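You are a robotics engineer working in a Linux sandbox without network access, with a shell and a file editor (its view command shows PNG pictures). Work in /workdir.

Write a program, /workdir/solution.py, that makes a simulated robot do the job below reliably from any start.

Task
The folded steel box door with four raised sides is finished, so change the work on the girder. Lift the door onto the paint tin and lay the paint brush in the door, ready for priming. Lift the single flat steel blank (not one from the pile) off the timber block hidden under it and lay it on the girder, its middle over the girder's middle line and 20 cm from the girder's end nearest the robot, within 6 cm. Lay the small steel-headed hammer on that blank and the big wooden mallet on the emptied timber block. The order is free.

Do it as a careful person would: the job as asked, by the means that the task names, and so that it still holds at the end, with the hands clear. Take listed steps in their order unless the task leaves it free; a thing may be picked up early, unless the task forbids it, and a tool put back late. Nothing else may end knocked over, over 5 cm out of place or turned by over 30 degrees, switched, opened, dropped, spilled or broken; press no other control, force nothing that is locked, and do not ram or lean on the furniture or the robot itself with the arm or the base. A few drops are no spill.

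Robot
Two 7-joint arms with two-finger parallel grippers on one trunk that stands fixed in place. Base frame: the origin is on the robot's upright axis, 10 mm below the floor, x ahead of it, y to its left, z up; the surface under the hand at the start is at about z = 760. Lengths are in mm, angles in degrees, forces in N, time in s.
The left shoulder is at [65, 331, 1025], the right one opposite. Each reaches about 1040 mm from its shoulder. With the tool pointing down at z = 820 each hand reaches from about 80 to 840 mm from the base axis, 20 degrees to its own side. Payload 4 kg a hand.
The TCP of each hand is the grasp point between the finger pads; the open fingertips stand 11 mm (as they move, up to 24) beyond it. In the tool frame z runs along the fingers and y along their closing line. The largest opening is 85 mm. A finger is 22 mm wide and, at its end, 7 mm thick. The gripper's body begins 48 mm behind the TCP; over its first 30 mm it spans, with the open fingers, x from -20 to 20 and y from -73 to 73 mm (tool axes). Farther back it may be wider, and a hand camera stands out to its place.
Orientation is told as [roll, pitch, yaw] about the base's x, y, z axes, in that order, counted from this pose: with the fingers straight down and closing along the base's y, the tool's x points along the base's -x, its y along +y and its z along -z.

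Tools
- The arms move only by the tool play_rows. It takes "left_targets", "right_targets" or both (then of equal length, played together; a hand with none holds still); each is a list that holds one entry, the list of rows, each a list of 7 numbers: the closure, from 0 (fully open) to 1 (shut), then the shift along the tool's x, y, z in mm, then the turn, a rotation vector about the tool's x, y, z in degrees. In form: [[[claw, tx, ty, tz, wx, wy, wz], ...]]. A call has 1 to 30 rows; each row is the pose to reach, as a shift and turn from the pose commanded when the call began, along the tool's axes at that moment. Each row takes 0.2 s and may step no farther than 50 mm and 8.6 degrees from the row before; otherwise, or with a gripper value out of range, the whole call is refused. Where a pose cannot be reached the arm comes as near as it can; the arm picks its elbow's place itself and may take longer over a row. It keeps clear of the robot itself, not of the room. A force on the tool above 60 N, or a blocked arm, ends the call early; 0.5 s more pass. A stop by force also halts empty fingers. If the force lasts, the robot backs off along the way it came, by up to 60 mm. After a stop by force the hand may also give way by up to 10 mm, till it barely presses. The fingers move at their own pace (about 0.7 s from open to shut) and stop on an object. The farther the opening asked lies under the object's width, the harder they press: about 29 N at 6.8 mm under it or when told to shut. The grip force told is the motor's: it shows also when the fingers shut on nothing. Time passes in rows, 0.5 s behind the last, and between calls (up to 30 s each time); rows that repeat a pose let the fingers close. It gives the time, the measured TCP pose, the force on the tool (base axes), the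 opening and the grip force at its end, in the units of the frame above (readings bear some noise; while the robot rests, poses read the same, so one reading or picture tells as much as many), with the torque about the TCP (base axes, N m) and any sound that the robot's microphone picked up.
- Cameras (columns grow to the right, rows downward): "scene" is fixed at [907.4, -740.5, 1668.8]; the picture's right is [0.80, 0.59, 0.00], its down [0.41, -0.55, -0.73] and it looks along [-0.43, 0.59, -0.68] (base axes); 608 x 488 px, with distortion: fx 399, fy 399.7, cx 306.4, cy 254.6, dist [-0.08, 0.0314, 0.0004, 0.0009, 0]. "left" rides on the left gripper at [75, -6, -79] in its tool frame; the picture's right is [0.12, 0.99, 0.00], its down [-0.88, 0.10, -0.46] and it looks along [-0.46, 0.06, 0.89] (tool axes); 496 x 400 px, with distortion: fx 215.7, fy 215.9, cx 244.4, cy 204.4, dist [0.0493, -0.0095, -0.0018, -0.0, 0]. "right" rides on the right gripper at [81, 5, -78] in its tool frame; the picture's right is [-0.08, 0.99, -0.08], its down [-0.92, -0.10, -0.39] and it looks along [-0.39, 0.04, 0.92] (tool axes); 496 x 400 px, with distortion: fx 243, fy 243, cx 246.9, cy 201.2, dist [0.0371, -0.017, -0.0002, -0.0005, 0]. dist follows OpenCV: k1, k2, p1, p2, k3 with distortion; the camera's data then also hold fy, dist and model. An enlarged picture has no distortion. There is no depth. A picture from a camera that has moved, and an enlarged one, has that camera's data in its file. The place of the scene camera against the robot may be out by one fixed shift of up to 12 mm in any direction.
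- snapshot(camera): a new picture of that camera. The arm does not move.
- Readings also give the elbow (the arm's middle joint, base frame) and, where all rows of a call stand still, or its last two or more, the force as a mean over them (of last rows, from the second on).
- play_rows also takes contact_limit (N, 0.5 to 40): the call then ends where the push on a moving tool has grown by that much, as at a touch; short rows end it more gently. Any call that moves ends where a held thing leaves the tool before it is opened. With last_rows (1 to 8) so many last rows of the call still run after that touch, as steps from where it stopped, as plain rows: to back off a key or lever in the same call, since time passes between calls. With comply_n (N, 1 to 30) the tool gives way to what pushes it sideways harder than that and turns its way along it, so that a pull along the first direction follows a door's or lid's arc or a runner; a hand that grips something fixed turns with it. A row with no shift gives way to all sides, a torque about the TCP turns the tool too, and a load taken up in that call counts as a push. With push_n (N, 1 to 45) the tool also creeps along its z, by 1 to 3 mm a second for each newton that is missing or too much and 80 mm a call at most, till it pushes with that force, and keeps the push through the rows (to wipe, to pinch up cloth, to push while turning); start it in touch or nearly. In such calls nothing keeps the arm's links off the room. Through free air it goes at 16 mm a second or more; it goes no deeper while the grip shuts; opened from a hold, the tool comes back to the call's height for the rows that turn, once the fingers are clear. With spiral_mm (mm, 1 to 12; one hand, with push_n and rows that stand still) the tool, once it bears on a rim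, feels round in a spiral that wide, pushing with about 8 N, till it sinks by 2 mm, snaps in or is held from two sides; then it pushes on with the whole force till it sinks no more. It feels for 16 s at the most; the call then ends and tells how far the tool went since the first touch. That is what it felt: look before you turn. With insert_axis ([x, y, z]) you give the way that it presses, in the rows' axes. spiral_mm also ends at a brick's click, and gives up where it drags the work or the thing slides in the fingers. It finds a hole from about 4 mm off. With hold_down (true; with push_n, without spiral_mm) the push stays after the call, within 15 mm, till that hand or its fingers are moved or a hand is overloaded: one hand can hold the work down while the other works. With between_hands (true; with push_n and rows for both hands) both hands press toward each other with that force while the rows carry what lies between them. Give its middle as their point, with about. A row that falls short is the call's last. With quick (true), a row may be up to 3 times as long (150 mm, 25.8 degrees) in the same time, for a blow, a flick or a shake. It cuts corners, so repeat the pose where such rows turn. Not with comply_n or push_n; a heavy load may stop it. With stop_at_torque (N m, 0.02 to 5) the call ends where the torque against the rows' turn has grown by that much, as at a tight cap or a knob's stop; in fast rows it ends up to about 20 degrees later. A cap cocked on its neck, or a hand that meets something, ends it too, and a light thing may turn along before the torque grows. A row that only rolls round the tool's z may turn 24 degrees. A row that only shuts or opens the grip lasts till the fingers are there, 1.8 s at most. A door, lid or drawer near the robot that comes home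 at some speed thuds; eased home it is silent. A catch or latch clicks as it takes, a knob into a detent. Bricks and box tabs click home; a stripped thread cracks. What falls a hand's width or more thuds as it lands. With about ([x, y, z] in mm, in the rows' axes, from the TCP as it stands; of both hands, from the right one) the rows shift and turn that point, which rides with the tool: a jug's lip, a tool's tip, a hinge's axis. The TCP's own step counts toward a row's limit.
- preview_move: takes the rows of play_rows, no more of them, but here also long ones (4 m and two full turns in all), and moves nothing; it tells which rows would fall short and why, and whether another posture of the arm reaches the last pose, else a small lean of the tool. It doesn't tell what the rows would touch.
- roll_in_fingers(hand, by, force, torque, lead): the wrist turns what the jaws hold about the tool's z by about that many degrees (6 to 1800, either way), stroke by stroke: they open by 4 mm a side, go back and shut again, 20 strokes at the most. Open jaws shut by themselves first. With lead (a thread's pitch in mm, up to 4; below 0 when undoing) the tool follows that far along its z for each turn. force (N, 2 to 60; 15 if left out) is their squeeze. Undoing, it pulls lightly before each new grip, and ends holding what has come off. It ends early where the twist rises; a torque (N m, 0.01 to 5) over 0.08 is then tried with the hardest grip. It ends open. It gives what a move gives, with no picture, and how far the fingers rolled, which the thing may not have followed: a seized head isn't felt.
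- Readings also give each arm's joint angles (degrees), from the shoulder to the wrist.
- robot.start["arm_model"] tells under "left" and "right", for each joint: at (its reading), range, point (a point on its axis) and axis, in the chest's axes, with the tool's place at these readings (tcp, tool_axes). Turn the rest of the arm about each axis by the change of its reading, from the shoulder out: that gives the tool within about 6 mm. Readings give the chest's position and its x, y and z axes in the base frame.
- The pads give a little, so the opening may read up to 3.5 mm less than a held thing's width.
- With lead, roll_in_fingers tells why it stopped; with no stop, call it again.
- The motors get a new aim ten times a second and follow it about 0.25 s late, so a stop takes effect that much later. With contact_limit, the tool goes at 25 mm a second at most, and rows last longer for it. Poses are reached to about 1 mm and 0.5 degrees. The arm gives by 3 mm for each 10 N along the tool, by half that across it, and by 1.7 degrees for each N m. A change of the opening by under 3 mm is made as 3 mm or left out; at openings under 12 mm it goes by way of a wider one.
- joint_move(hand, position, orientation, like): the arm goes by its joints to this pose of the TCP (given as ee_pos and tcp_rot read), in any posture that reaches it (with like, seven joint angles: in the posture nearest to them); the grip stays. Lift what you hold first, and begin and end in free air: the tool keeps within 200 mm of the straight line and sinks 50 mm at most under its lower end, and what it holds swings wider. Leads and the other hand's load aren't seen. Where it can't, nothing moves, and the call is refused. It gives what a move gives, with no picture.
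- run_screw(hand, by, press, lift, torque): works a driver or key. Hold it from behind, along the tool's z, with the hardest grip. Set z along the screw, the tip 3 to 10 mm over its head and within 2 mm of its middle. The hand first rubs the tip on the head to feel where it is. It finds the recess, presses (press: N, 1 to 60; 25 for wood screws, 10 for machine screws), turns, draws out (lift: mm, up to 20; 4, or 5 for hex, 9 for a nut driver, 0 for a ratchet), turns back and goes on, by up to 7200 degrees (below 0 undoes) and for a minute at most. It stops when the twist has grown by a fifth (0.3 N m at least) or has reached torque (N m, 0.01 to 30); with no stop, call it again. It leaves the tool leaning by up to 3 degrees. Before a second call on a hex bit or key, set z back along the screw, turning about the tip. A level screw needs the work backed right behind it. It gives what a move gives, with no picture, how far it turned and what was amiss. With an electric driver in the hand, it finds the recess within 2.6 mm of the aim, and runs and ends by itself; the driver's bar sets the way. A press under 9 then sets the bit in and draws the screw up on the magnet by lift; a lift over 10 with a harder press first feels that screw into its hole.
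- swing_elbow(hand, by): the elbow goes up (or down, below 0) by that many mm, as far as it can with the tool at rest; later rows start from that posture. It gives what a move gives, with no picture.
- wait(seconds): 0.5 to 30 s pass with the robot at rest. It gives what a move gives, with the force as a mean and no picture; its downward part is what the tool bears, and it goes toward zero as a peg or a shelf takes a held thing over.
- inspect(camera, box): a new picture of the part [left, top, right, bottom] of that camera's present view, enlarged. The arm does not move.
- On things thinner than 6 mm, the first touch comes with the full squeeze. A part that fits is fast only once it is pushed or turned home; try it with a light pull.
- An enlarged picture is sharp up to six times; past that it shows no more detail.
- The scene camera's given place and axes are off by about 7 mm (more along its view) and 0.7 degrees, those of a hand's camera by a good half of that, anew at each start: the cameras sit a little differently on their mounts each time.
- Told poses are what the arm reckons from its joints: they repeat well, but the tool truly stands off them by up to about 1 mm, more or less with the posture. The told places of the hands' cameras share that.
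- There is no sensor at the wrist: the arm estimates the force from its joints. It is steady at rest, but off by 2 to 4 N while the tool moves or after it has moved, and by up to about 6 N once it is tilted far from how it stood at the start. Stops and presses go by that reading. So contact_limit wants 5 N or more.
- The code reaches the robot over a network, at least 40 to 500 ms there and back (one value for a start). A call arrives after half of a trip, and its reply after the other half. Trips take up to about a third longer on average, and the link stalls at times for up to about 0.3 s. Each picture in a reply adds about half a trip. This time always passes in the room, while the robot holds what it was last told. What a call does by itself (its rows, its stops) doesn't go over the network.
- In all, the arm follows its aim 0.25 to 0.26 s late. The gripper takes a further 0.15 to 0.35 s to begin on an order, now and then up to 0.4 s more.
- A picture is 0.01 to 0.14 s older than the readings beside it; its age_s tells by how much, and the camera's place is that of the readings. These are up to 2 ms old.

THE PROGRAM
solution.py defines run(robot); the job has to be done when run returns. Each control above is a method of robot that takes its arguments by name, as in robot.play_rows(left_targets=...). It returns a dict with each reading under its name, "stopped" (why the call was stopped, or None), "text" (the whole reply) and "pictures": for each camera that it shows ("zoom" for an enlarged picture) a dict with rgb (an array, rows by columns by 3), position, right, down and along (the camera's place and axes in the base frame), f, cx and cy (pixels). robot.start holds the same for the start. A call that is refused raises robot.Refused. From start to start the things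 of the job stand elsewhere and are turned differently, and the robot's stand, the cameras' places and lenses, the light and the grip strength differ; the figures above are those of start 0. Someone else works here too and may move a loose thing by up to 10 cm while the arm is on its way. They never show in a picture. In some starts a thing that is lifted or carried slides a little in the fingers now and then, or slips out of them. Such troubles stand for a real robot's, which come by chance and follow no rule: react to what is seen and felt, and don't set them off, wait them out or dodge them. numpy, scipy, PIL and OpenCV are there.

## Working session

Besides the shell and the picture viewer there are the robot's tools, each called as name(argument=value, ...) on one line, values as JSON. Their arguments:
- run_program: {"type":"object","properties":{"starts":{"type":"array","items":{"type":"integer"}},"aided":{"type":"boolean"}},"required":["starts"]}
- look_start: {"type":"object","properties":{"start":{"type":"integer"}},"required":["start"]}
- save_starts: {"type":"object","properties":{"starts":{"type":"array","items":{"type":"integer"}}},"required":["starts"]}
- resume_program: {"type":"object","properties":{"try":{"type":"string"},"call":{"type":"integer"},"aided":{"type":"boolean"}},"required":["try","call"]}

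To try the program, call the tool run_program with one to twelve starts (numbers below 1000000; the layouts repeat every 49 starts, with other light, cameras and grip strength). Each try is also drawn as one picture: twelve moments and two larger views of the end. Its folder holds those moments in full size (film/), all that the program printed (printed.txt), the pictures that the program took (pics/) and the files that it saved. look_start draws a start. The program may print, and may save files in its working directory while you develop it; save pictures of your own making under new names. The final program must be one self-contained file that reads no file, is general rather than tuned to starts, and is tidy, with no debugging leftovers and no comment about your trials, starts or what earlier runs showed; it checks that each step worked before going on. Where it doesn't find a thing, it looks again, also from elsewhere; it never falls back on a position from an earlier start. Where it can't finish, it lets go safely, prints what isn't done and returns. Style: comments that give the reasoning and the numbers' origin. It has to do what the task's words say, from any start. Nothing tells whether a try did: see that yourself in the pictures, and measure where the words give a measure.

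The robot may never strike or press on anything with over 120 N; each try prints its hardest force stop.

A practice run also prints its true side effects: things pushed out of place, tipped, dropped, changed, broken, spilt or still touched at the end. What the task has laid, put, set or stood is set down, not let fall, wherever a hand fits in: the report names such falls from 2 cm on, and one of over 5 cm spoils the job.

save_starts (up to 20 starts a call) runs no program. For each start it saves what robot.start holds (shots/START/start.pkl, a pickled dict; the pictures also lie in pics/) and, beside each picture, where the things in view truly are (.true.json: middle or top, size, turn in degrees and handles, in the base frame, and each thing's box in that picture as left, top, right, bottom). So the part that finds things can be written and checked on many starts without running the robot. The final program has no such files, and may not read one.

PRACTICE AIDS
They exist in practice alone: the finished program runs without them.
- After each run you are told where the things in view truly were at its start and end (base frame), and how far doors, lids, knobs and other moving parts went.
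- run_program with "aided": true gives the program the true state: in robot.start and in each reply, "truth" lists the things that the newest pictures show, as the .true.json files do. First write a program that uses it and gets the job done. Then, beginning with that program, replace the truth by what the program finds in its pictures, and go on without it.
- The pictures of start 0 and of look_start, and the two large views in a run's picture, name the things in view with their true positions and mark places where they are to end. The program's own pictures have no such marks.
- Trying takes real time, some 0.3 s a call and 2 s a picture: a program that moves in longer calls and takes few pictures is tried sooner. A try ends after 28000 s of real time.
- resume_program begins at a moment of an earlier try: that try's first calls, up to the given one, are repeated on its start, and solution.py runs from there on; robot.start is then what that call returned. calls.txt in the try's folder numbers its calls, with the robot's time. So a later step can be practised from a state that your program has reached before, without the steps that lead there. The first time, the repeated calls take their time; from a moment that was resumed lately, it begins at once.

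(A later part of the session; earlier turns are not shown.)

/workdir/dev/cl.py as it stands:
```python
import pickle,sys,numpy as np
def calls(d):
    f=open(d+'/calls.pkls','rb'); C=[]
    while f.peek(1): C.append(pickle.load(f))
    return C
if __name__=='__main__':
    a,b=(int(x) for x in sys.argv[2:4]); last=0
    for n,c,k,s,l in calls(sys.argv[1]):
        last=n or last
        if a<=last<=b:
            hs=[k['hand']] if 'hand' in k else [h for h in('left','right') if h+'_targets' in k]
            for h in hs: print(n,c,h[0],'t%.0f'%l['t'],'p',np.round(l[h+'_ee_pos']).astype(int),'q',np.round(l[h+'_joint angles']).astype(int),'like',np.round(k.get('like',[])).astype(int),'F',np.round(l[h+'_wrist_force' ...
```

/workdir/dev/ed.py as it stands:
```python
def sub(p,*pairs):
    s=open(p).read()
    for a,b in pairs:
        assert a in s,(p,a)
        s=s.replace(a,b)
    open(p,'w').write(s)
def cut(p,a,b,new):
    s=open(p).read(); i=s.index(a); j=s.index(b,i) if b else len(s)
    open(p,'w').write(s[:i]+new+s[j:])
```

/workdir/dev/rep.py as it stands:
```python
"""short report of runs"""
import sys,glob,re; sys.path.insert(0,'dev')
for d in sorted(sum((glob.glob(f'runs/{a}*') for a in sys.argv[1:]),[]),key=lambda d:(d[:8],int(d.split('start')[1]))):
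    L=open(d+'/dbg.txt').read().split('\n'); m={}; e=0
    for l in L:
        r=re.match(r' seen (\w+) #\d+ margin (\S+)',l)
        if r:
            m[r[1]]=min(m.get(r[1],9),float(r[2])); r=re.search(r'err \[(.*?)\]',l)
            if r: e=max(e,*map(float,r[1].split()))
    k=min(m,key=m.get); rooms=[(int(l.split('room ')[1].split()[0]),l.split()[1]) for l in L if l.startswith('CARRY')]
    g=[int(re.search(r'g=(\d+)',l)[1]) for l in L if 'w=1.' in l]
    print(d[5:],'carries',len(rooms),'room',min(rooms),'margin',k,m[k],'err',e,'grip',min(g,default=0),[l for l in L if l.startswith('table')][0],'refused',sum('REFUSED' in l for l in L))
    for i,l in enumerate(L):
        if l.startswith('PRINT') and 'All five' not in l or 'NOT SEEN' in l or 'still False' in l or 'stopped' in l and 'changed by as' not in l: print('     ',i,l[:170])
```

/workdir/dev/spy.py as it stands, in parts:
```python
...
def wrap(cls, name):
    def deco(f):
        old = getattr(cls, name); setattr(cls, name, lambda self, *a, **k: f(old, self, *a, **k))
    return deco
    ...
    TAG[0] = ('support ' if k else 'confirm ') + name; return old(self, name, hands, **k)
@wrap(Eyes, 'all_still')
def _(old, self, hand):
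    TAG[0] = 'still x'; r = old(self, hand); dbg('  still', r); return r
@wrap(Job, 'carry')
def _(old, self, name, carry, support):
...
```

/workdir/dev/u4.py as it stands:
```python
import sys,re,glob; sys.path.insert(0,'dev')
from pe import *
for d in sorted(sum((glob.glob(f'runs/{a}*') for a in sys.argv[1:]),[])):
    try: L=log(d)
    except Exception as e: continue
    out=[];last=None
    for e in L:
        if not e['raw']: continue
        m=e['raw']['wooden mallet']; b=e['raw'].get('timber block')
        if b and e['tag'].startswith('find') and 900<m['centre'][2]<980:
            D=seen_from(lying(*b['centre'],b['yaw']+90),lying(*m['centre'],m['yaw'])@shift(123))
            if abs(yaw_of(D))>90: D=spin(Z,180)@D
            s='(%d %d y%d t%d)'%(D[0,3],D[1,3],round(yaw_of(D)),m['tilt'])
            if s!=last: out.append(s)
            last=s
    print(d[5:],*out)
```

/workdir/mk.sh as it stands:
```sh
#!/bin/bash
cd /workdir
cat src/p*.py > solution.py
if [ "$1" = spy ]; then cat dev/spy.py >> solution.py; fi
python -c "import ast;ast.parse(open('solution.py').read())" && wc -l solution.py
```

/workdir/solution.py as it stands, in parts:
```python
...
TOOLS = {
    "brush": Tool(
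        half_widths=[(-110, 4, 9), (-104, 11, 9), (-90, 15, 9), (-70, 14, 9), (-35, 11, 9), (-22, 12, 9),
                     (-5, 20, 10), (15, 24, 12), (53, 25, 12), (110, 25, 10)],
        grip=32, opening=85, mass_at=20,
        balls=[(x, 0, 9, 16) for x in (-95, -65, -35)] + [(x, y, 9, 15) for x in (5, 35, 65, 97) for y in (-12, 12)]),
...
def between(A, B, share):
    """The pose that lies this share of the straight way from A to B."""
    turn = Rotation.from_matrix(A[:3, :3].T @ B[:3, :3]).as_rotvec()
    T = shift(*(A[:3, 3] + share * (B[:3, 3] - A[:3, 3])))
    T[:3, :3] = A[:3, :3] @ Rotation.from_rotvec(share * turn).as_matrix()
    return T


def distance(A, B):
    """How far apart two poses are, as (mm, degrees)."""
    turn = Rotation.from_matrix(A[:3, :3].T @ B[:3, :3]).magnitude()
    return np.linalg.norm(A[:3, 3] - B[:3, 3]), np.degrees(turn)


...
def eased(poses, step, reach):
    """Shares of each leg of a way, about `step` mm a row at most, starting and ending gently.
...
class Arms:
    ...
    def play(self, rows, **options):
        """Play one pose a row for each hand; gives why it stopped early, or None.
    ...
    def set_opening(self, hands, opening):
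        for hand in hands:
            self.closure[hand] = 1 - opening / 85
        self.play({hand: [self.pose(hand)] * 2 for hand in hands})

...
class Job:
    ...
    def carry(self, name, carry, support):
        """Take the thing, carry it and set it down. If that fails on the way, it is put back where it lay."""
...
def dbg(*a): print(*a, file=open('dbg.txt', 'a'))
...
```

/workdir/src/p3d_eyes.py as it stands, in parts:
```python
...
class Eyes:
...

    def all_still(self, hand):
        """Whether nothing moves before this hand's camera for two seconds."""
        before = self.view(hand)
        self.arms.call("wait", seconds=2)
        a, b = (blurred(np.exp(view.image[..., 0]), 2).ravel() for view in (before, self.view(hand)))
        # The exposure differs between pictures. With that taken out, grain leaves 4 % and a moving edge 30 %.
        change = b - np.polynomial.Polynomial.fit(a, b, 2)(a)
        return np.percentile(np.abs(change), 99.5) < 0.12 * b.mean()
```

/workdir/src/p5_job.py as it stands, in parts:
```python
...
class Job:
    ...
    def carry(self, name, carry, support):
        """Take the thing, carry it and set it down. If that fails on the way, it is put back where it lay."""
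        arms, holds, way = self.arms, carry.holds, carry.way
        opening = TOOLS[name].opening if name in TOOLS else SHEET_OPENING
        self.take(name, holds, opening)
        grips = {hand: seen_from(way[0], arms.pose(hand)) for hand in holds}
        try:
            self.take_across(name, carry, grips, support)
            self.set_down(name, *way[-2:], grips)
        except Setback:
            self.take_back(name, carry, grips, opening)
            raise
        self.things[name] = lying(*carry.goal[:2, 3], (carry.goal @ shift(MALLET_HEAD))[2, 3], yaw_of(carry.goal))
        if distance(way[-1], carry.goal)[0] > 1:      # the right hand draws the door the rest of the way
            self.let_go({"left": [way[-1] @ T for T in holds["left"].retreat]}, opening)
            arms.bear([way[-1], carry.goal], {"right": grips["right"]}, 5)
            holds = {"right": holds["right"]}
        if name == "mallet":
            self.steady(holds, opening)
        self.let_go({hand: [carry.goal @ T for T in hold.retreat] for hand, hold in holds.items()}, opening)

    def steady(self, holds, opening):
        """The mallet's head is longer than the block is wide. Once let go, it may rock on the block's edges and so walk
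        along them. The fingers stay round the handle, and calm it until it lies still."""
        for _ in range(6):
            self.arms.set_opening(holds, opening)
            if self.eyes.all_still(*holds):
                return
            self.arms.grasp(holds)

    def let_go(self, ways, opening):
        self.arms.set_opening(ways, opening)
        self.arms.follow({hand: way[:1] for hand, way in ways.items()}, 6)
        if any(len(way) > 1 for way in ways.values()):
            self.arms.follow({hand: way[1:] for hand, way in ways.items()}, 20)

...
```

run_program(starts=[138,167,171,173,176,184,189,190], aided=true)

```text
start 138: the program ran to its end; ended at 664 s after 234 calls; force stops 0; side effects: none; picture: runs/030_start138/film.png
truly, at the start (base frame, mm): folded box door middle [686.0, 72.0, 922.0], turned -96.0 degrees; paint tin middle [676.0, -443.0, 823.0], turned -63.0 degrees; paint brush middle [359.0, 2.0, 752.0], turned 156.0 degrees; sheet metal blank middle [624.0, 459.0, 922.0], turned -96.0 degrees; steel girder middle [1319.0, 12.0, 833.0], turned -96.0 degrees; ball-pein hammer middle [411.0, -320.0, 756.0], turned 45.0 degrees; wooden mallet middle [494.0, 304.0, 776.0], turned 174.0 degrees; timber block middle [624.0, 459.0, 833.0], turned -96.0 degrees; lock end hem of the folded box door middle [519.0, 88.0, 962.0], turned to 172.0 degrees (shut 0.0, open 90.0); lock end flange of the folded box door middle [518.0, 88.0, 944.0], turned to 90.0 degrees (shut 0.0, open 90.0); right side hem of the folded box door middle [673.0, -65.0, 962.0], turned to 172.0 degrees (shut 0.0, open 90.0); right side flange of the folded box door middle [673.0, -66.0, 944.0], turned to 90.0 degrees (shut 0.0,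 open 90.0); right side hem of the seventh blank middle [606.0, 270.0, 922.0], turned to 0.0 degrees (shut 0.0, open 90.0); lock end hem of the seventh blank middle [405.0, 481.0, 922.0], turned to 0.0 degrees (shut 0.0, open 90.0); lock end flange of the seventh blank middle [434.0, 478.0, 922.0], turned to 0.0 degrees (shut 0.0, open 90.0); right side flange of the seventh blank middle [608.0, 299.0, 922.0], turned to 0.0 degrees (shut 0.0, open 90.0)
truly, at the end (base frame, mm): folded box door middle [677.0, -446.0, 903.0], turned -128.0 degrees; paint brush middle [676.0, -446.0, 912.0], turned 127.0 degrees; sheet metal blank middle [719.0, 64.0, 922.0], turned -93.0 degrees; steel girder middle [1319.0, 12.0, 833.0], turned -96.0 degrees; ball-pein hammer middle [677.0, 63.0, 934.0], turned -155.0 degrees; wooden mallet middle [539.0, 477.0, 941.0], turned -21.0 degrees; timber block middle [624.0, 459.0, 833.0], turned -96.0 degrees; right side hem of the folded box door middle [592.0, -554.0, 943.0], turned to 172.1 degrees (shut 0.0, open 90.0); right side flange of the folded box door middle [592.0, -554.0, 925.0], turned to 90.0 degrees (shut 0.0, open 90.0); lock end hem of the folded box door middle [545.0, -342.0, 943.0], turned to 172.0 degrees (shut 0.0, open 90.0); lock end flange of the folded box door middle [545.0, -341.0, 925.0], turned to 90.0 degrees (shut 0.0, open 90.0)
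truly, parts that move: lock end hem of the folded box door turns from 0 (shut) to 90 (open) degrees: 172 at the start, 172 to 172 on the way, 172 at the end; lock end flange of the folded box door turns from 0 (shut) to 90 (open) degrees: 90 at the start, 90 to 90 on the way, 90 at the end; right side hem of the folded box door turns from 0 (shut) to 90 (open) degrees: 172 at the start, 172 to 172.1 on the way, 172.1 at the end; right side flange of the folded box door turns from 0 (shut) to 90 (open) degrees: 90 at the start, 90 to 90 on the way, 90 at the end; right side hem of the seventh blank turns from 0 (shut) to 90 (open) degrees: 0 at the start, 0 to 0 on the way, -0 at the end; lock end hem of the seventh blank turns from 0 (shut) to 90 (open) degrees: 0 at the start, 0 to 0 on the way, -0 at the end; lock end flange of the seventh blank turns from 0 (shut) to 90 (open) degrees: 0 at the start, 0 to 0 on the way, -0 at the end; right side flange of the seventh blank turns from 0 (shut) to 90 (open) degrees: 0 at the start, 0 to 0 on the way, -0 at the end
While moving the brush: the brush is no longer where it was seen.
All five things are seen in their places.

start 167: the program ran to its end; ended at 571 s after 215 calls; force stops 0; side effects: none; picture: runs/030_start167/film.png
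truly, at the start (base frame, mm): folded box door middle [721.0, -19.0, 924.0], turned -88.0 degrees; paint tin middle [676.0, -431.0, 826.0], turned -5.0 degrees; paint brush middle [336.0, -122.0, 755.0], turned -76.0 degrees; sheet metal blank middle [606.0, 356.0, 924.0], turned -88.0 degrees; steel girder middle [1356.0, 10.0, 835.0], turned -88.0 degrees; ball-pein hammer middle [427.0, -403.0, 758.0], turned -97.0 degrees; wooden mallet middle [372.0, 220.0, 778.0], turned -84.0 degrees; timber block middle [606.0, 356.0, 835.0], turned -88.0 degrees; lock end hem of the seventh blank middle [385.0, 347.0, 924.0], turned to 0.0 degrees (shut 0.0, open 90.0); lock end flange of the seventh blank middle [415.0, 348.0, 924.0], turned to 0.0 degrees (shut 0.0, open 90.0); lock end hem of the folded box door middle [553.0, -26.0, 965.0], turned to 172.0 degrees (shut 0.0, open 90.0); lock end flange of the folded box door middle [553.0, -26.0, 947.0], turned to 90.0 degrees (shut 0.0, open 90.0); right side hem of the seventh blank middle [614.0, 166.0, 924.0], turned to 0.0 degrees (shut 0.0, open 90.0); right side flange of the seventh blank middle [613.0, 195.0, 924.0], turned to 0.0 degrees (shut 0.0, open 90.0); left side hem of the folded box door middle [716.0, 119.0, 965.0], turned to 172.0 degrees (shut 0.0, open 90.0); left side flange of the folded box door middle [716.0, 119.0, 947.0], turned to 90.0 degrees (shut 0.0, open 90.0)
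truly, at the end (base frame, mm): folded box door middle [678.0, -431.0, 905.0], turned -103.0 degrees; paint tin middle [676.0, -431.0, 826.0], turned -5.0 degrees; paint brush middle [676.0, -431.0, 914.0], turned -149.0 degrees; sheet metal blank middle [768.0, 7.0, 924.0], turned -108.0 degrees; steel girder middle [1356.0, 10.0, 835.0], turned -88.0 degrees; ball-pein hammer middle [766.0, -8.0, 936.0], turned -13.0 degrees; wooden mallet middle [517.0, 348.0, 944.0], turned -6.0 degrees; timber block middle [606.0, 356.0, 835.0], turned -88.0 degrees; lock end hem of the folded box door middle [515.0, -393.0, 946.0], turned to 172.0 degrees (shut 0.0, open 90.0); lock end flange of the folded box door middle [514.0, -392.0, 928.0], turned to 90.0 degrees (shut 0.0, open 90.0); right side hem of the folded box door middle [647.0, -565.0, 946.0], turned to 172.1 degrees (shut 0.0, open 90.0); right side flange of the folded box door middle [646.0, -566.0, 928.0], turned to 90.0 degrees (shut 0.0, open 90.0)
truly, parts that move: lock end hem of the seventh blank turns from 0 (shut) to 90 (open) degrees: 0 at the start, 0 to 0 on the way, -0 at the end; lock end flange of the seventh blank turns from 0 (shut) to 90 (open) degrees: 0 at the start, 0 to 0 on the way, -0 at the end; lock end hem of the folded box door turns from 0 (shut) to 90 (open) degrees: 172 at the start, 172 to 172 on the way, 172 at the end; lock end flange of the folded box door turns from 0 (shut) to 90 (open) degrees: 90 at the start, 90 to 90 on the way, 90 at the end; right side hem of the seventh blank turns from 0 (shut) to 90 (open) degrees: 0 at the start, 0 to 0 on the way, 0 at the end; right side flange of the seventh blank turns from 0 (shut) to 90 (open) degrees: 0 at the start,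 0 to 0 on the way, 0 at the end; left side hem of the folded box door turns from 0 (shut) to 90 (open) degrees: 172 at the start, 172 to 172.1 on the way, 172.1 at the end; left side flange of the folded box door turns from 0 (shut) to 90 (open) degrees: 90 at the start, 89.9 to 90 on the way, 89.9 at the end
All five things are seen in their places.

start 171: the program ran to its end; ended at 595 s after 221 calls; force stops 0; side effects: none; picture: runs/030_start171/film.png
truly, at the start (base frame, mm): folded box door middle [649.0, 157.0, 930.0], turned -88.0 degrees; paint tin middle [729.0, -433.0, 831.0], turned -139.0 degrees; paint brush middle [275.0, 116.0, 761.0], turned -118.0 degrees; sheet metal blank middle [536.0, 534.0, 930.0], turned -88.0 degrees; steel girder middle [1283.0, 182.0, 841.0], turned -88.0 degrees; ball-pein hammer middle [379.0, -438.0, 764.0], turned 101.0 degrees; wooden mallet middle [523.0, 332.0, 784.0], turned -167.0 degrees; timber block middle [536.0, 534.0, 841.0], turned -88.0 degrees; lock end hem of the folded box door middle [480.0, 152.0, 970.0], turned to 172.0 degrees (shut 0.0, open 90.0); lock end flange of the folded box door middle [480.0, 152.0, 953.0], turned to 90.0 degrees (shut 0.0, open 90.0); right side hem of the folded box door middle [653.0, 20.0, 970.0], turned to 172.0 degrees (shut 0.0, open 90.0); right side flange of the folded box door middle [653.0, 19.0, 953.0], turned to 90.0 degrees (shut 0.0, open 90.0); right side hem of the seventh blank middle [542.0, 344.0, 930.0], turned to 0.0 degrees (shut 0.0, open 90.0); right side flange of the seventh blank middle [541.0, 373.0, 930.0], turned to 0.0 degrees (shut 0.0, open 90.0); lock end flange of the seventh blank middle [345.0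, 528.0, 930.0], turned to 0.0 degrees (shut 0.0, open 90.0); lock end hem of the seventh blank middle [315.0, 527.0, 930.0], turned to 0.0 degrees (shut 0.0, open 90.0)
truly, at the end (base frame, mm): folded box door middle [731.0, -433.0, 911.0], turned -113.0 degrees; paint brush middle [764.0, -474.0, 920.0], turned -152.0 degrees; sheet metal blank middle [711.0, 144.0, 930.0], turned -84.0 degrees; steel girder middle [1283.0, 182.0, 841.0], turned -88.0 degrees; ball-pein hammer middle [718.0, 135.0, 942.0], turned 106.0 degrees; wooden mallet middle [450.0, 528.0, 950.0], turned -7.0 degrees; timber block middle [536.0, 534.0, 841.0], turned -88.0 degrees; lock end hem of the folded box door middle [576.0, -369.0, 951.0], turned to 172.0 degrees (shut 0.0, open 90.0); lock end flange of the folded box door middle [575.0, -368.0, 934.0], turned to 90.0 degrees (shut 0.0, open 90.0); right side hem of the folded box door middle [678.0, -560.0, 951.0], turned to 172.0 degrees (shut 0.0, open 90.0); right side flange of the folded box door middle [678.0, -561.0, 934.0], turned to 90.0 degrees (shut 0.0, open 90.0)
truly, parts that move: lock end hem of the folded box door turns from 0 (shut) to 90 (open) degrees: 172 at the start, 172 to 172 on the way, 172 at the end; lock end flange of the folded box door turns from 0 (shut) to 90 (open) degrees: 90 at the start, 90 to 90 on the way, 90 at the end; right side hem of the folded box door turns from 0 (shut) to 90 (open) degrees: 172 at the start, 172 to 172 on the way, 172 at the end; right side flange of the folded box door turns from 0 (shut) to 90 (open) degrees: 90 at the start, 90 to 90 on the way, 90 at the end; right side hem of the seventh blank turns from 0 (shut) to 90 (open) degrees: 0 at the start, 0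 to 0 on the way, -0 at the end; right side flange of the seventh blank turns from 0 (shut) to 90 (open) degrees: 0 at the start, 0 to 0 on the way, -0 at the end; lock end flange of the seventh blank turns from 0 (shut) to 90 (open) degrees: 0 at the start, 0 to 0 on the way, 0 at the end; lock end hem of the seventh blank turns from 0 (shut) to 90 (open) degrees: 0 at the start, 0 to 0 on the way, 0 at the end
All five things are seen in their places.

start 173: the program ran to its end; ended at 664 s after 221 calls; force stops 0; side effects: none; picture: runs/030_start173/film.png
truly, at the start (base frame, mm): folded box door middle [782.0, -66.0, 933.0], turned -92.0 degrees; paint tin middle [668.0, -551.0, 835.0], turned -69.0 degrees; paint brush middle [358.0, -399.0, 764.0], turned 113.0 degrees; sheet metal blank middle [699.0, 318.0, 933.0], turned -92.0 degrees; steel girder middle [1417.0, -89.0, 844.0], turned -92.0 degrees; ball-pein hammer middle [523.0, -347.0, 767.0], turned -74.0 degrees; wooden mallet middle [418.0, 32.0, 788.0], turned 57.0 degrees; timber block middle [699.0, 318.0, 844.0], turned -92.0 degrees; lock end hem of the folded box door middle [614.0, -59.0, 974.0], turned to 172.0 degrees (shut 0.0, open 90.0); lock end flange of the folded box door middle [614.0, -58.0, 956.0], turned to 90.0 degrees (shut 0.0, open 90.0); lock end hem of the seventh blank middle [478.0, 327.0, 933.0], turned to 0.0 degrees (shut 0.0, open 90.0); lock end flange of the seventh blank middle [507.0, 326.0, 933.0], turned to 0.0 degrees (shut 0.0, open 90.0); right side hem of the seventh blank middle [691.0, 128.0, 933.0], turned to 0.0 degrees (shut 0.0, open 90.0); right side flange of the seventh blank middle [692.0, 157.0, 933.0], turned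 to 0.0 degrees (shut 0.0, open 90.0)
truly, at the end (base frame, mm): folded box door middle [670.0, -552.0, 914.0], turned -125.0 degrees; paint tin middle [668.0, -551.0, 835.0], turned -69.0 degrees; paint brush middle [637.0, -530.0, 923.0], turned -5.0 degrees; sheet metal blank middle [816.0, -64.0, 933.0], turned -93.0 degrees; steel girder middle [1417.0, -89.0, 844.0], turned -92.0 degrees; ball-pein hammer middle [797.0, -64.0, 946.0], turned -3.0 degrees; wooden mallet middle [614.0, 327.0, 953.0], turned 5.0 degrees; timber block middle [699.0, 318.0, 844.0], turned -92.0 degrees; lock end hem of the folded box door middle [533.0, -455.0, 955.0], turned to 172.0 degrees (shut 0.0, open 90.0); lock end flange of the folded box door middle [532.0, -455.0, 937.0], turned to 90.0 degrees (shut 0.0, open 90.0); right side hem of the folded box door middle [592.0, -664.0, 955.0], turned to 172.0 degrees (shut 0.0, open 90.0); right side flange of the folded box door middle [591.0, -665.0, 937.0], turned to 90.0 degrees (shut 0.0, open 90.0)
truly, parts that move: lock end hem of the folded box door turns from 0 (shut) to 90 (open) degrees: 172 at the start, 172 to 172 on the way, 172 at the end; lock end flange of the folded box door turns from 0 (shut) to 90 (open) degrees: 90 at the start, 90 to 90 on the way, 90 at the end; lock end hem of the seventh blank turns from 0 (shut) to 90 (open) degrees: 0 at the start, 0 to 0 on the way, -0 at the end; lock end flange of the seventh blank turns from 0 (shut) to 90 (open) degrees: 0 at the start, 0 to 0 on the way, -0 at the end; right side hem of the seventh blank turns from 0 (shut) to 90 (open) degrees: 0 at the start, 0 to 0 on the way, 0 at the end; right side flange of the seventh blank turns from 0 (shut)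 to 90 (open) degrees: 0 at the start, 0 to 0 on the way, 0 at the end; left side flange of the seventh blank turns from 0 (shut) to 90 (open) degrees: -0 at the start, -0 to -0 on the way, 0 at the end; left side hem of the seventh blank turns from 0 (shut) to 90 (open) degrees: -0 at the start, -0 to -0 on the way, -0 at the end
All five things are seen in their places.

start 176: the program ran to its end; ended at 748 s after 262 calls; force stops 0; side effects: none; picture: runs/030_start176/film.png
truly, at the start (base frame, mm): folded box door middle [696.0, 137.0, 922.0], turned -92.0 degrees; paint tin middle [687.0, -252.0, 823.0], turned -84.0 degrees; paint brush middle [359.0, 177.0, 753.0], turned 175.0 degrees; sheet metal blank middle [607.0, 520.0, 922.0], turned -92.0 degrees; steel girder middle [1331.0, 122.0, 833.0], turned -92.0 degrees; ball-pein hammer middle [402.0, -312.0, 756.0], turned -171.0 degrees; wooden mallet middle [527.0, 359.0, 776.0], turned -158.0 degrees; timber block middle [607.0, 520.0, 833.0], turned -92.0 degrees; lock end flange of the seventh blank middle [416.0, 526.0, 922.0], turned to 0.0 degrees (shut 0.0, open 90.0); lock end hem of the seventh blank middle [386.0, 527.0, 922.0], turned to 0.0 degrees (shut 0.0, open 90.0); lock end hem of the folded box door middle [528.0, 142.0, 962.0], turned to 172.0 degrees (shut 0.0, open 90.0); lock end flange of the folded box door middle [527.0, 142.0, 945.0], turned to 90.0 degrees (shut 0.0, open 90.0); right side flange of the seventh blank middle [602.0, 359.0, 922.0], turned to 0.0 degrees (shut 0.0, open 90.0); right side hem of the seventh blank middle [602.0, 330.0, 922.0], turned to 0.0 degrees (shut 0.0, open 90.0); left side hem of the folded box door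 middle [700.0, 274.0, 962.0], turned to 172.0 degrees (shut 0.0, open 90.0); right side hem of the folded box door middle [692.0, -1.0, 962.0], turned to 172.0 degrees (shut 0.0, open 90.0)
truly, at the end (base frame, mm): folded box door middle [691.0, -256.0, 903.0], turned -105.0 degrees; paint brush middle [691.0, -256.0, 912.0], turned -61.0 degrees; sheet metal blank middle [732.0, 130.0, 922.0], turned -98.0 degrees; steel girder middle [1331.0, 122.0, 833.0], turned -92.0 degrees; ball-pein hammer middle [742.0, 149.0, 934.0], turned -32.0 degrees; wooden mallet middle [516.0, 522.0, 941.0], turned -11.0 degrees; timber block middle [607.0, 520.0, 833.0], turned -92.0 degrees; right side hem of the folded box door middle [654.0, -389.0, 943.0], turned to 172.1 degrees (shut 0.0, open 90.0); right side flange of the folded box door middle [654.0, -390.0, 926.0], turned to 90.0 degrees (shut 0.0, open 90.0); lock end hem of the folded box door middle [529.0, -212.0, 943.0], turned to 172.0 degrees (shut 0.0, open 90.0); lock end flange of the folded box door middle [528.0, -211.0, 926.0], turned to 90.0 degrees (shut 0.0, open 90.0)
truly, parts that move: lock end flange of the seventh blank turns from 0 (shut) to 90 (open) degrees: 0 at the start, 0 to 0 on the way, -0 at the end; lock end hem of the seventh blank turns from 0 (shut) to 90 (open) degrees: 0 at the start, 0 to 0 on the way, -0 at the end; lock end hem of the folded box door turns from 0 (shut) to 90 (open) degrees: 172 at the start, 172 to 172 on the way, 172 at the end; lock end flange of the folded box door turns from 0 (shut) to 90 (open) degrees: 90 at the start, 90 to 90 on the way, 90 at the end; right side flange of the seventh blank turns from 0 (shut) to 90 (open) degrees: 0 at the start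, 0 to 0 on the way, -0 at the end; right side hem of the seventh blank turns from 0 (shut) to 90 (open) degrees: 0 at the start, 0 to 0 on the way, -0 at the end; left side hem of the folded box door turns from 0 (shut) to 90 (open) degrees: 172 at the start, 172 to 172.1 on the way, 172.1 at the end; right side hem of the folded box door turns from 0 (shut) to 90 (open) degrees: 172 at the start, 172 to 172.1 on the way, 172.1 at the end
While moving the brush: it slipped out of the fingers.
All five things are seen in their places.

start 184: the program ran to its end; ended at 570 s after 216 calls; force stops 0; side effects: none; picture: runs/030_start184/film.png
truly, at the start (base frame, mm): folded box door middle [652.0, 13.0, 937.0], turned -93.0 degrees; paint tin middle [518.0, -422.0, 839.0], turned -35.0 degrees; paint brush middle [443.0, -197.0, 768.0], turned 12.0 degrees; sheet metal blank middle [574.0, 399.0, 937.0], turned -93.0 degrees; steel girder middle [1286.0, -20.0, 848.0], turned -93.0 degrees; ball-pein hammer middle [270.0, -490.0, 771.0], turned 73.0 degrees; wooden mallet middle [344.0, 324.0, 792.0], turned -96.0 degrees; timber block middle [574.0, 399.0, 848.0], turned -93.0 degrees; lock end hem of the folded box door middle [484.0, 23.0, 978.0], turned to 172.0 degrees (shut 0.0, open 90.0); lock end flange of the folded box door middle [483.0, 23.0, 960.0], turned to 90.0 degrees (shut 0.0, open 90.0); right side hem of the seventh blank middle [563.0, 209.0, 937.0], turned to 0.0 degrees (shut 0.0, open 90.0); right side flange of the seventh blank middle [564.0, 238.0, 937.0], turned to 0.0 degrees (shut 0.0, open 90.0); lock end hem of the seventh blank middle [353.0, 411.0, 937.0], turned to 0.0 degrees (shut 0.0, open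 90.0); lock end flange of the seventh blank middle [382.0, 410.0, 937.0], turned to 0.0 degrees (shut 0.0, open 90.0); left side hem of the folded box door middle [660.0, 151.0, 978.0], turned to 172.0 degrees (shut 0.0, open 90.0); right side hem of the folded box door middle [644.0, -124.0, 978.0], turned to 172.0 degrees (shut 0.0, open 90.0)
truly, at the end (base frame, mm): folded box door middle [519.0, -423.0, 918.0], turned -101.0 degrees; paint tin middle [518.0, -422.0, 839.0], turned -35.0 degrees; paint brush middle [520.0, -424.0, 927.0], turned 3.0 degrees; sheet metal blank middle [704.0, 29.0, 937.0], turned -116.0 degrees; steel girder middle [1286.0, -20.0, 848.0], turned -93.0 degrees; ball-pein hammer middle [698.0, 2.0, 950.0], turned 27.0 degrees; wooden mallet middle [486.0, 398.0, 957.0], turned -11.0 degrees; timber block middle [574.0, 399.0, 848.0], turned -93.0 degrees; lock end hem of the folded box door middle [354.0, -390.0, 959.0], turned to 172.0 degrees (shut 0.0, open 90.0); lock end flange of the folded box door middle [353.0, -390.0, 941.0], turned to 90.0 degrees (shut 0.0, open 90.0); right side hem of the folded box door middle [492.0, -558.0, 959.0], turned to 172.0 degrees (shut 0.0, open 90.0); right side flange of the folded box door middle [492.0, -559.0, 941.0], turned to 90.0 degrees (shut 0.0, open 90.0); left side hem of the folded box door middle [546.0, -288.0, 959.0], turned to 172.0 degrees (shut 0.0, open 90.0); left side flange of the folded box door middle [546.0, -287.0, 941.0], turned to 90.0 degrees (shut 0.0, open 90.0); hinge end hem of the folded box door middle [684.0, -456.0, 959.0], turned to 172.0 degrees (shut 0.0, open 90.0); hinge end flange of the folded box door middle [685.0, -456.0, 941.0], turned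 to 90.0 degrees (shut 0.0, open 90.0)
truly, parts that move: lock end hem of the folded box door turns from 0 (shut) to 90 (open) degrees: 172 at the start, 172 to 172 on the way, 172 at the end; lock end flange of the folded box door turns from 0 (shut) to 90 (open) degrees: 90 at the start, 90 to 90 on the way, 90 at the end; right side hem of the seventh blank turns from 0 (shut) to 90 (open) degrees: 0 at the start, 0 to 0 on the way, -0 at the end; right side flange of the seventh blank turns from 0 (shut) to 90 (open) degrees: 0 at the start, 0 to 0 on the way, 0 at the end; lock end hem of the seventh blank turns from 0 (shut) to 90 (open) degrees: 0 at the start, 0 to 0 on the way, -0 at the end; lock end flange of the seventh blank turns from 0 (shut) to 90 (open) degrees: 0 at the start, 0 to 0 on the way, -0 at the end; left side hem of the folded box door turns from 0 (shut) to 90 (open) degrees: 172 at the start, 172 to 172 on the way, 172 at the end; right side hem of the folded box door turns from 0 (shut) to 90 (open) degrees: 172 at the start, 172 to 172 on the way, 172 at the end
All five things are seen in their places.

start 189: the program ran to its end; ended at 673 s after 233 calls; force stops 0; side effects: none; picture: runs/030_start189/film.png
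truly, at the start (base frame, mm): folded box door middle [604.0, -61.0, 925.0], turned -90.0 degrees; paint tin middle [629.0, -399.0, 827.0], turned 115.0 degrees; paint brush middle [276.0, -155.0, 756.0], turned -87.0 degrees; sheet metal blank middle [506.0, 318.0, 925.0], turned -90.0 degrees; steel girder middle [1239.0, -60.0, 836.0], turned -90.0 degrees; ball-pein hammer middle [293.0, -506.0, 759.0], turned -9.0 degrees; wooden mallet middle [275.0, 228.0, 779.0], turned -90.0 degrees; timber block middle [506.0, 318.0, 836.0], turned -90.0 degrees; lock end hem of the folded box door middle [436.0, -61.0, 966.0], turned to 172.0 degrees (shut 0.0, open 90.0); lock end flange of the folded box door middle [435.0, -61.0, 948.0], turned to 90.0 degrees (shut 0.0, open 90.0); right side hem of the folded box door middle [604.0, -199.0, 966.0], turned to 172.0 degrees (shut 0.0, open 90.0); right side flange of the folded box door middle [604.0, -200.0, 948.0], turned to 90.0 degrees (shut 0.0, open 90.0); right side hem of the seventh blank middle [505.0, 128.0, 925.0], turned to 0.0 degrees (shut 0.0, open 90.0); right side flange of the seventh blank middle [505.0, 157.0, 925.0], turned to 0.0 degrees (shut 0.0, open 90.0); lock end flange of the seventh blank middle [314.0, 319.0, 925.0], turned to 0.0 degrees (shut 0.0, open 90.0); lock end hem of the seventh blank middle [285.0, 319.0, 925.0], turned to 0.0 degrees (shut 0.0, open 90.0)
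truly, at the end (base frame, mm): folded box door middle [630.0, -417.0, 906.0], turned -106.0 degrees; paint brush middle [629.0, -419.0, 915.0], turned -92.0 degrees; sheet metal blank middle [612.0, -42.0, 925.0], turned -105.0 degrees; steel girder middle [1239.0, -60.0, 836.0], turned -90.0 degrees; ball-pein hammer middle [596.0, -45.0, 937.0], turned -150.0 degrees; wooden mallet middle [591.0, 314.0, 945.0], turned -172.0 degrees; timber block middle [506.0, 318.0, 836.0], turned -90.0 degrees; lock end hem of the folded box door middle [468.0, -370.0, 947.0], turned to 172.0 degrees (shut 0.0, open 90.0); lock end flange of the folded box door middle [468.0, -370.0, 929.0], turned to 90.0 degrees (shut 0.0, open 90.0); right side hem of the folded box door middle [591.0, -549.0, 947.0], turned to 172.0 degrees (shut 0.0, open 90.0); right side flange of the folded box door middle [591.0, -550.0, 929.0], turned to 90.0 degrees (shut 0.0, open 90.0); right side hem of the seventh blank middle [562.0, -226.0, 925.0], turned to -0.0 degrees (shut 0.0, open 90.0)
truly, parts that move: lock end hem of the folded box door turns from 0 (shut) to 90 (open) degrees: 172 at the start, 172 to 172 on the way, 172 at the end; lock end flange of the folded box door turns from 0 (shut) to 90 (open) degrees: 90 at the start, 90 to 90 on the way, 90 at the end; right side hem of the folded box door turns from 0 (shut) to 90 (open) degrees: 172 at the start, 172 to 172 on the way, 172 at the end; right side flange of the folded box door turns from 0 (shut) to 90 (open) degrees: 90 at the start, 90 to 90 on the way, 90 at the end; right side hem of the seventh blank turns from 0 (shut) to 90 (open) degrees: 0 at the start, 0 to 0 on the way, -0 at the end; right side flange of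 the seventh blank turns from 0 (shut) to 90 (open) degrees: 0 at the start, 0 to 0 on the way, 0 at the end; lock end flange of the seventh blank turns from 0 (shut) to 90 (open) degrees: 0 at the start, 0 to 0 on the way, -0 at the end; lock end hem of the seventh blank turns from 0 (shut) to 90 (open) degrees: 0 at the start, 0 to 0 on the way, -0 at the end
While moving the brush: the brush is no longer where it was seen.
All five things are seen in their places.

start 190: the program ran to its end; ended at 759 s after 248 calls; force stops 0; side effects: none; picture: runs/030_start190/film.png
truly, at the start (base frame, mm): folded box door middle [696.0, 30.0, 923.0], turned -92.0 degrees; paint tin middle [603.0, -403.0, 824.0], turned 168.0 degrees; paint brush middle [382.0, -51.0, 753.0], turned -27.0 degrees; sheet metal blank middle [607.0, 413.0, 923.0], turned -92.0 degrees; steel girder middle [1331.0, 15.0, 834.0], turned -92.0 degrees; ball-pein hammer middle [365.0, -328.0, 757.0], turned 3.0 degrees; wooden mallet middle [375.0, 323.0, 777.0], turned -90.0 degrees; timber block middle [607.0, 413.0, 834.0], turned -92.0 degrees; lock end hem of the folded box door middle [528.0, 35.0, 963.0], turned to 172.0 degrees (shut 0.0, open 90.0); lock end flange of the folded box door middle [527.0, 35.0, 945.0], turned to 90.0 degrees (shut 0.0, open 90.0); lock end hem of the seventh blank middle [387.0, 419.0, 923.0], turned to 0.0 degrees (shut 0.0, open 90.0); lock end flange of the seventh blank middle [416.0, 418.0, 923.0], turned to 0.0 degrees (shut 0.0, open 90.0); right side hem of the seventh blank middle [602.0, 223.0, 923.0], turned to 0.0 degrees (shut 0.0, open 90.0); right side flange of the seventh blank middle [603.0, 252.0, 923.0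], turned to 0.0 degrees (shut 0.0, open 90.0); right side hem of the folded box door middle [692.0, -108.0, 963.0], turned to 172.0 degrees (shut 0.0, open 90.0); right side flange of the folded box door middle [692.0, -109.0, 945.0], turned to 90.0 degrees (shut 0.0, open 90.0)
truly, at the end (base frame, mm): folded box door middle [605.0, -404.0, 904.0], turned -93.0 degrees; paint tin middle [603.0, -403.0, 824.0], turned 168.0 degrees; paint brush middle [603.0, -405.0, 913.0], turned -33.0 degrees; sheet metal blank middle [732.0, 19.0, 923.0], turned -99.0 degrees; steel girder middle [1331.0, 15.0, 834.0], turned -92.0 degrees; ball-pein hammer middle [743.0, 18.0, 935.0], turned 134.0 degrees; wooden mallet middle [519.0, 410.0, 942.0], turned -10.0 degrees; timber block middle [607.0, 413.0, 834.0], turned -92.0 degrees; lock end hem of the folded box door middle [437.0, -397.0, 944.0], turned to 172.0 degrees (shut 0.0, open 90.0); lock end flange of the folded box door middle [436.0, -397.0, 926.0], turned to 90.0 degrees (shut 0.0, open 90.0); right side hem of the folded box door middle [599.0, -542.0, 944.0], turned to 172.1 degrees (shut 0.0, open 90.0); right side flange of the folded box door middle [599.0, -543.0, 926.0], turned to 90.0 degrees (shut 0.0, open 90.0); left side hem of the folded box door middle [611.0, -267.0, 944.0], turned to 172.1 degrees (shut 0.0, open 90.0); left side flange of the folded box door middle [611.0, -266.0, 926.0], turned to 90.0 degrees (shut 0.0, open 90.0)
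truly, parts that move: lock end hem of the folded box door turns from 0 (shut) to 90 (open) degrees: 172 at the start, 172 to 172 on the way, 172 at the end; lock end flange of the folded box door turns from 0 (shut) to 90 (open) degrees: 90 at the start, 90 to 90 on the way, 90 at the end; lock end hem of the seventh blank turns from 0 (shut) to 90 (open) degrees: 0 at the start, 0 to 0 on the way, -0 at the end; lock end flange of the seventh blank turns from 0 (shut) to 90 (open) degrees: 0 at the start, 0 to 0 on the way, -0 at the end; right side hem of the seventh blank turns from 0 (shut) to 90 (open) degrees: 0 at the start, 0 to 0 on the way, -0 at the end; right side flange of the seventh blank turns from 0 (shut) to 90 (open) degrees: 0 at the start, 0 to 0 on the way, 0 at the end; right side hem of the folded box door turns from 0 (shut) to 90 (open) degrees: 172 at the start, 172 to 172.1 on the way, 172.1 at the end; right side flange of the folded box door turns from 0 (shut) to 90 (open) degrees: 90 at the start, 90 to 90 on the way, 90 at the end
All five things are seen in their places.
```

```bash
cd /workdir && export OMP_NUM_THREADS=1; python dev/rep.py 030; python dev/u4.py 030
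```

```text
030_start138 carries 6 room (37, 'hammer') margin tin 0.13 err 5.0 grip 25 table 745.3 744.0 refused 0
      11 PRINT While moving the brush: the brush is no longer where it was seen.
030_start167 carries 5 room (14, 'blank') margin mallet 0.14 err 4.0 grip 32 table 748.3 747.0 refused 0
030_start171 carries 5 room (17, 'blank') margin tin 0.12 err 3.0 grip 15 table 753.6 752.0 refused 0
030_start173 carries 5 room (32, 'door') margin tin 0.15 err 6.0 grip 17 table 757.4 756.0 refused 0
030_start176 carries 7 room (25, 'blank') margin girder 0.06 err 6.0 grip 36 table 744.5 744.0 refused 0
      10    c40 t=114 l p=[330, 180, 828] F=[2, -1, -1] w=36.7 g=0 stopped in row 8 (left hand): the held thing left the tool; the comman
      11 PRINT While moving the brush: it slipped out of the fingers.
030_start184 carries 5 room (10, 'blank') margin blank 0.14 err 4.0 grip 13 table 759.3 760.0 refused 0
030_start189 carries 6 room (15, 'blank') margin tin 0.17 err 4.0 grip 21 table 748.6 748.0 refused 1
      11 PRINT While moving the brush: the brush is no longer where it was seen.
030_start190 carries 6 room (4, 'blank') margin door 0.12 err 5.0 grip 28 table 745.8 745.0 refused 0
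030_start138 (32 -22 y-15 t10)
030_start167 (32 -22 y-8 t11)
030_start171 (35 -22 y-9 t10)
030_start173 (36 21 y7 t10)
030_start176 (30 -20 y-9 t11)
030_start184 (33 -22 y-8 t11)
030_start189 (36 21 y8 t10)
030_start190 (33 -23 y-8 t11)
```

```bash
cd /workdir && export OMP_NUM_THREADS=1; grep -c "still False" runs/030*/dbg.txt | tr '\n' ' '; cp -r src src_bak6; python - <<'E'
import sys; sys.path.insert(0,'dev')
from ed import *
sub('src/p5_job.py',('''        if name == "mallet":
            self.steady(holds, opening)
''',''))
s=open('src/p5_job.py').read(); a=s.index('    def steady('); b=s.index('    def let_go('); open('src/p5_job.py','w').write(s[:a]+s[b:])
s=open('src/p3d_eyes.py').read(); a=s.index('\n    def all_still('); open('src/p3d_eyes.py','w').write(s[:a])
s=open('dev/spy.py').read(); a=s.index("@wrap(Eyes, 'all_still')"); b=s.index("@wrap(Job, 'carry')"); open('dev/spy.py','w').write(s[:a]+s[b:])
E
tail -5 src/p3d_eyes.py; cat runs/0{16,18,25,26,27,30}*/printed.txt | grep While | sort | uniq -c; grep -n "CARRY\|table" runs/030_start171/dbg.txt; python dev/cl.py runs/030_start171 0 230 | awk '$NF+0<3 || /w 2[0-9]\.|w 1\.|w 2\./' | cut -c1-60 | head -60
```

```text
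runs/030_start138/dbg.txt:0 runs/030_start167/dbg.txt:0 runs/030_start171/dbg.txt:0 runs/030_start173/dbg.txt:0 runs/030_start176/dbg.txt:0 runs/030_start184/dbg.txt:0 runs/030_start189/dbg.txt:0 runs/030_start190/dbg.txt:0             return sighting.in_sight < 0.8 * SURE[name]
        # From close by, a tool fits its rough outline poorly, and a handle pushed along itself still lies on its old
        # edges. So a tool has to fit better than by chance, and nowhere else better than here.
        better, other = self.search(name, views, (T[:2, 3] - NEARBY, T[:2, 3] + NEARBY), T[2, 3] - self.table)[0]
        return sighting.in_sight < CHANCE + 0.1 or better > margin + 0.05 and apart(name, T, other).max() > 15
      5 While moving the blank: it met something 15 mm over its place.
      1 While moving the blank: it met something 16 mm over its place.
      2 While moving the blank: it met something 18 mm over its place.
      1 While moving the blank: it met something 20 mm over its place.
      3 While moving the blank: it met something 22 mm over its place.
      1 While moving the blank: it met something 23 mm over its place.
      1 While moving the blank: it met something 24 mm over its place.
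      2 While moving the blank: it met something 25 mm over its place.
      1 While moving the blank: it met something 27 mm over its place.
      1 While moving the blank: it met something 29 mm over its place.
      3 While moving the brush: it slipped out of the fingers.
      7 While moving the brush: the brush is no longer where it was seen.
      2 While moving the brush: the fingers did not shut on it.
      1 While moving the brush: the move was stopped: stopped in row 7 (right hand): the held thing left the tool; the commanded pose is now the measured one.
      1 While moving the door: the door is no longer where it was seen.
      1 While moving the door: the left hand fell short by 12 mm and 0 degrees.
      1 While moving the door: the left hand fell short by 12 mm and 1 degrees.
      3 While moving the hammer: the hammer is no longer where it was seen.
      4 While moving the mallet: the mallet is no longer where it was seen.
      3 While moving the mallet: the move was stopped: stopped in row 6 (left hand): the force on the tool changed by as much as was asked; the commanded pose now lies on the row's line, as far along as the tool got.
7:table 753.6 752.0
8:CARRY brush to door room 49 left goal [647. 157. 932.] cpu 17
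20:CARRY door to tin room 42 left right goal [ 729. -433.  912.] cpu 34
44:CARRY blank to girder room 17 left right goal [710. 144. 931.] cpu 48
59:CARRY hammer to blank room 59 left goal [718. 135. 932.] cpu 49
71:CARRY mallet to block room 33 left goal [451. 526. 919.] cpu 52
45 play_rows l t127 p [624 132 956] q [ 29  40   8  66   6  
73 play_rows l t197 p [538 292 967] q [ -13   12  -27  132  
73 play_rows r t197 p [756  23 962] q [ 35  50   2  55  23  
74 play_rows l t199 p [ 538  292 1009] q [-10   6 -22 128  7
74 play_rows r t199 p [ 756   23 1003] q [ 34  48   1  50  2
76 play_rows l t205 p [ 681 -266 1014] q [ 41  61 -39  36  6
76 play_rows r t205 p [ 777 -599 1005] q [-24  43  -7  62   
77 play_rows l t207 p [ 684 -266  984] q [ 39  62 -39  41  7
77 play_rows r t207 p [ 773 -601  978] q [-23  43  -6  65  1
78 play_rows l t214 p [ 686 -265  948] q [ 39  63 -36  46  7
78 play_rows r t214 p [ 775 -600  943] q [-22  45  -4  69  1
114 play_rows l t311 p [388 677 930] q [-93  74 -31  72 -41 
114 play_rows r t311 p [435 352 930] q [ 51  69 -33  95 -17 
115 play_rows l t314 p [ 389  677 1030] q [-94  64 -34  74 -
115 play_rows r t314 p [ 436  352 1030] q [ 49  57 -36  97 -
116 play_rows l t319 p [ 554  277 1030] q [ -67   56  -53  1
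116 play_rows r t319 p [ 621  -45 1030] q [-11  47 -27 123  
117 play_rows l t321 p [554 277 965] q [ -64   67  -47  129 
117 play_rows r t321 p [622 -44 965] q [ -9  57 -24 122  42 
118 play_rows l t327 p [554 277 930] q [ -63   73  -43  128 
118 play_rows r t327 p [623 -44 930] q [ -9  63 -23 120  45 
142 play_rows l t390 p [ 371 -402  780] q [ 53  63 -18  75 -
143 play_rows l t397 p [ 372 -401 1067] q [ 62  41   0  60 -
144 play_rows l t399 p [ 371 -402 1124] q [ 63  40   1  51 -
145 play_rows l t406 p [ 706  172 1123] q [ -7  40  -5  50 -
147 play_rows l t409 p [707 170 993] q [ -9  45  -8  67 -43 
148 play_rows l t416 p [707 170 958] q [ -9  47  -7  69 -45 
174 play_rows l t484 p [462 320 792] q [-36  49 -43 104  21 
175 play_rows l t490 p [ 454  354 1048] q [-48  30 -56  83  
176 play_rows l t492 p [ 454  354 1117] q [-47  28 -57  71  
177 play_rows l t499 p [ 554  482 1117] q [-36  16 -25  78  
178 play_rows l t501 p [ 579  513 1117] q [-25  22 -16  70  
180 play_rows l t506 p [516 519 976] q [-30  16 -14 107  17 
181 play_rows l t509 p [509 519 967] q [-31  16 -14 108  16 
```

```bash
cd /workdir && export OMP_NUM_THREADS=1; cat > dev/inject.py <<'E'

# ======== test of the recovery code: a hand lets go on purpose, once for each thing in DROP
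import random
NOW = [None, 0]
@wrap(Job, 'take_across')
def _(old, self, name, carry, grips, support):
    random.seed(int(abs(carry.goal[0, 3] + carry.goal[1, 3]) // 10))
    NOW[:] = [name if name in DROP else None, random.choice(DROP.get(name, [0]))]
    return old(self, name, carry, grips, support)
@wrap(Arms, 'bear')
def _(old, self, way, grips, step, **o):
    if NOW[0] and NOW[1] == 0:
        name = NOW[0]; NOW[0] = None; DROP.pop(name)
        rows = eased([distance(a, b) for a, b in zip(way, way[1:])], step, 320)
        poses = [between(way[leg], way[leg + 1], share) for leg, share in rows]
        poses = poses[:max(2, int(len(poses) * random.uniform(0.2, 1)))]
        self.play({hand: [T @ grip for T in poses] for hand, grip in grips.items()})
        hand = random.choice(list(grips)); c = self.closure[hand]
        self.set_opening([hand], 60 if name in TOOLS else 12)
        if name in TOOLS: self.set_opening([hand], 85 * (1 - c))
        dbg('PRINT INJECT', name, hand, poses[-1][:3, 3])
        return 'injected'
    NOW[1] -= 1
    return old(self, way, grips, step, **o)
E
./mk.sh spy; cat dev/inject.py >> solution.py; echo "DROP = {'hammer': [0, 1, 1], 'mallet': [0, 1, 1]}" >> solution.py; python -c "import solution"
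```

```text
1800 solution.py
```

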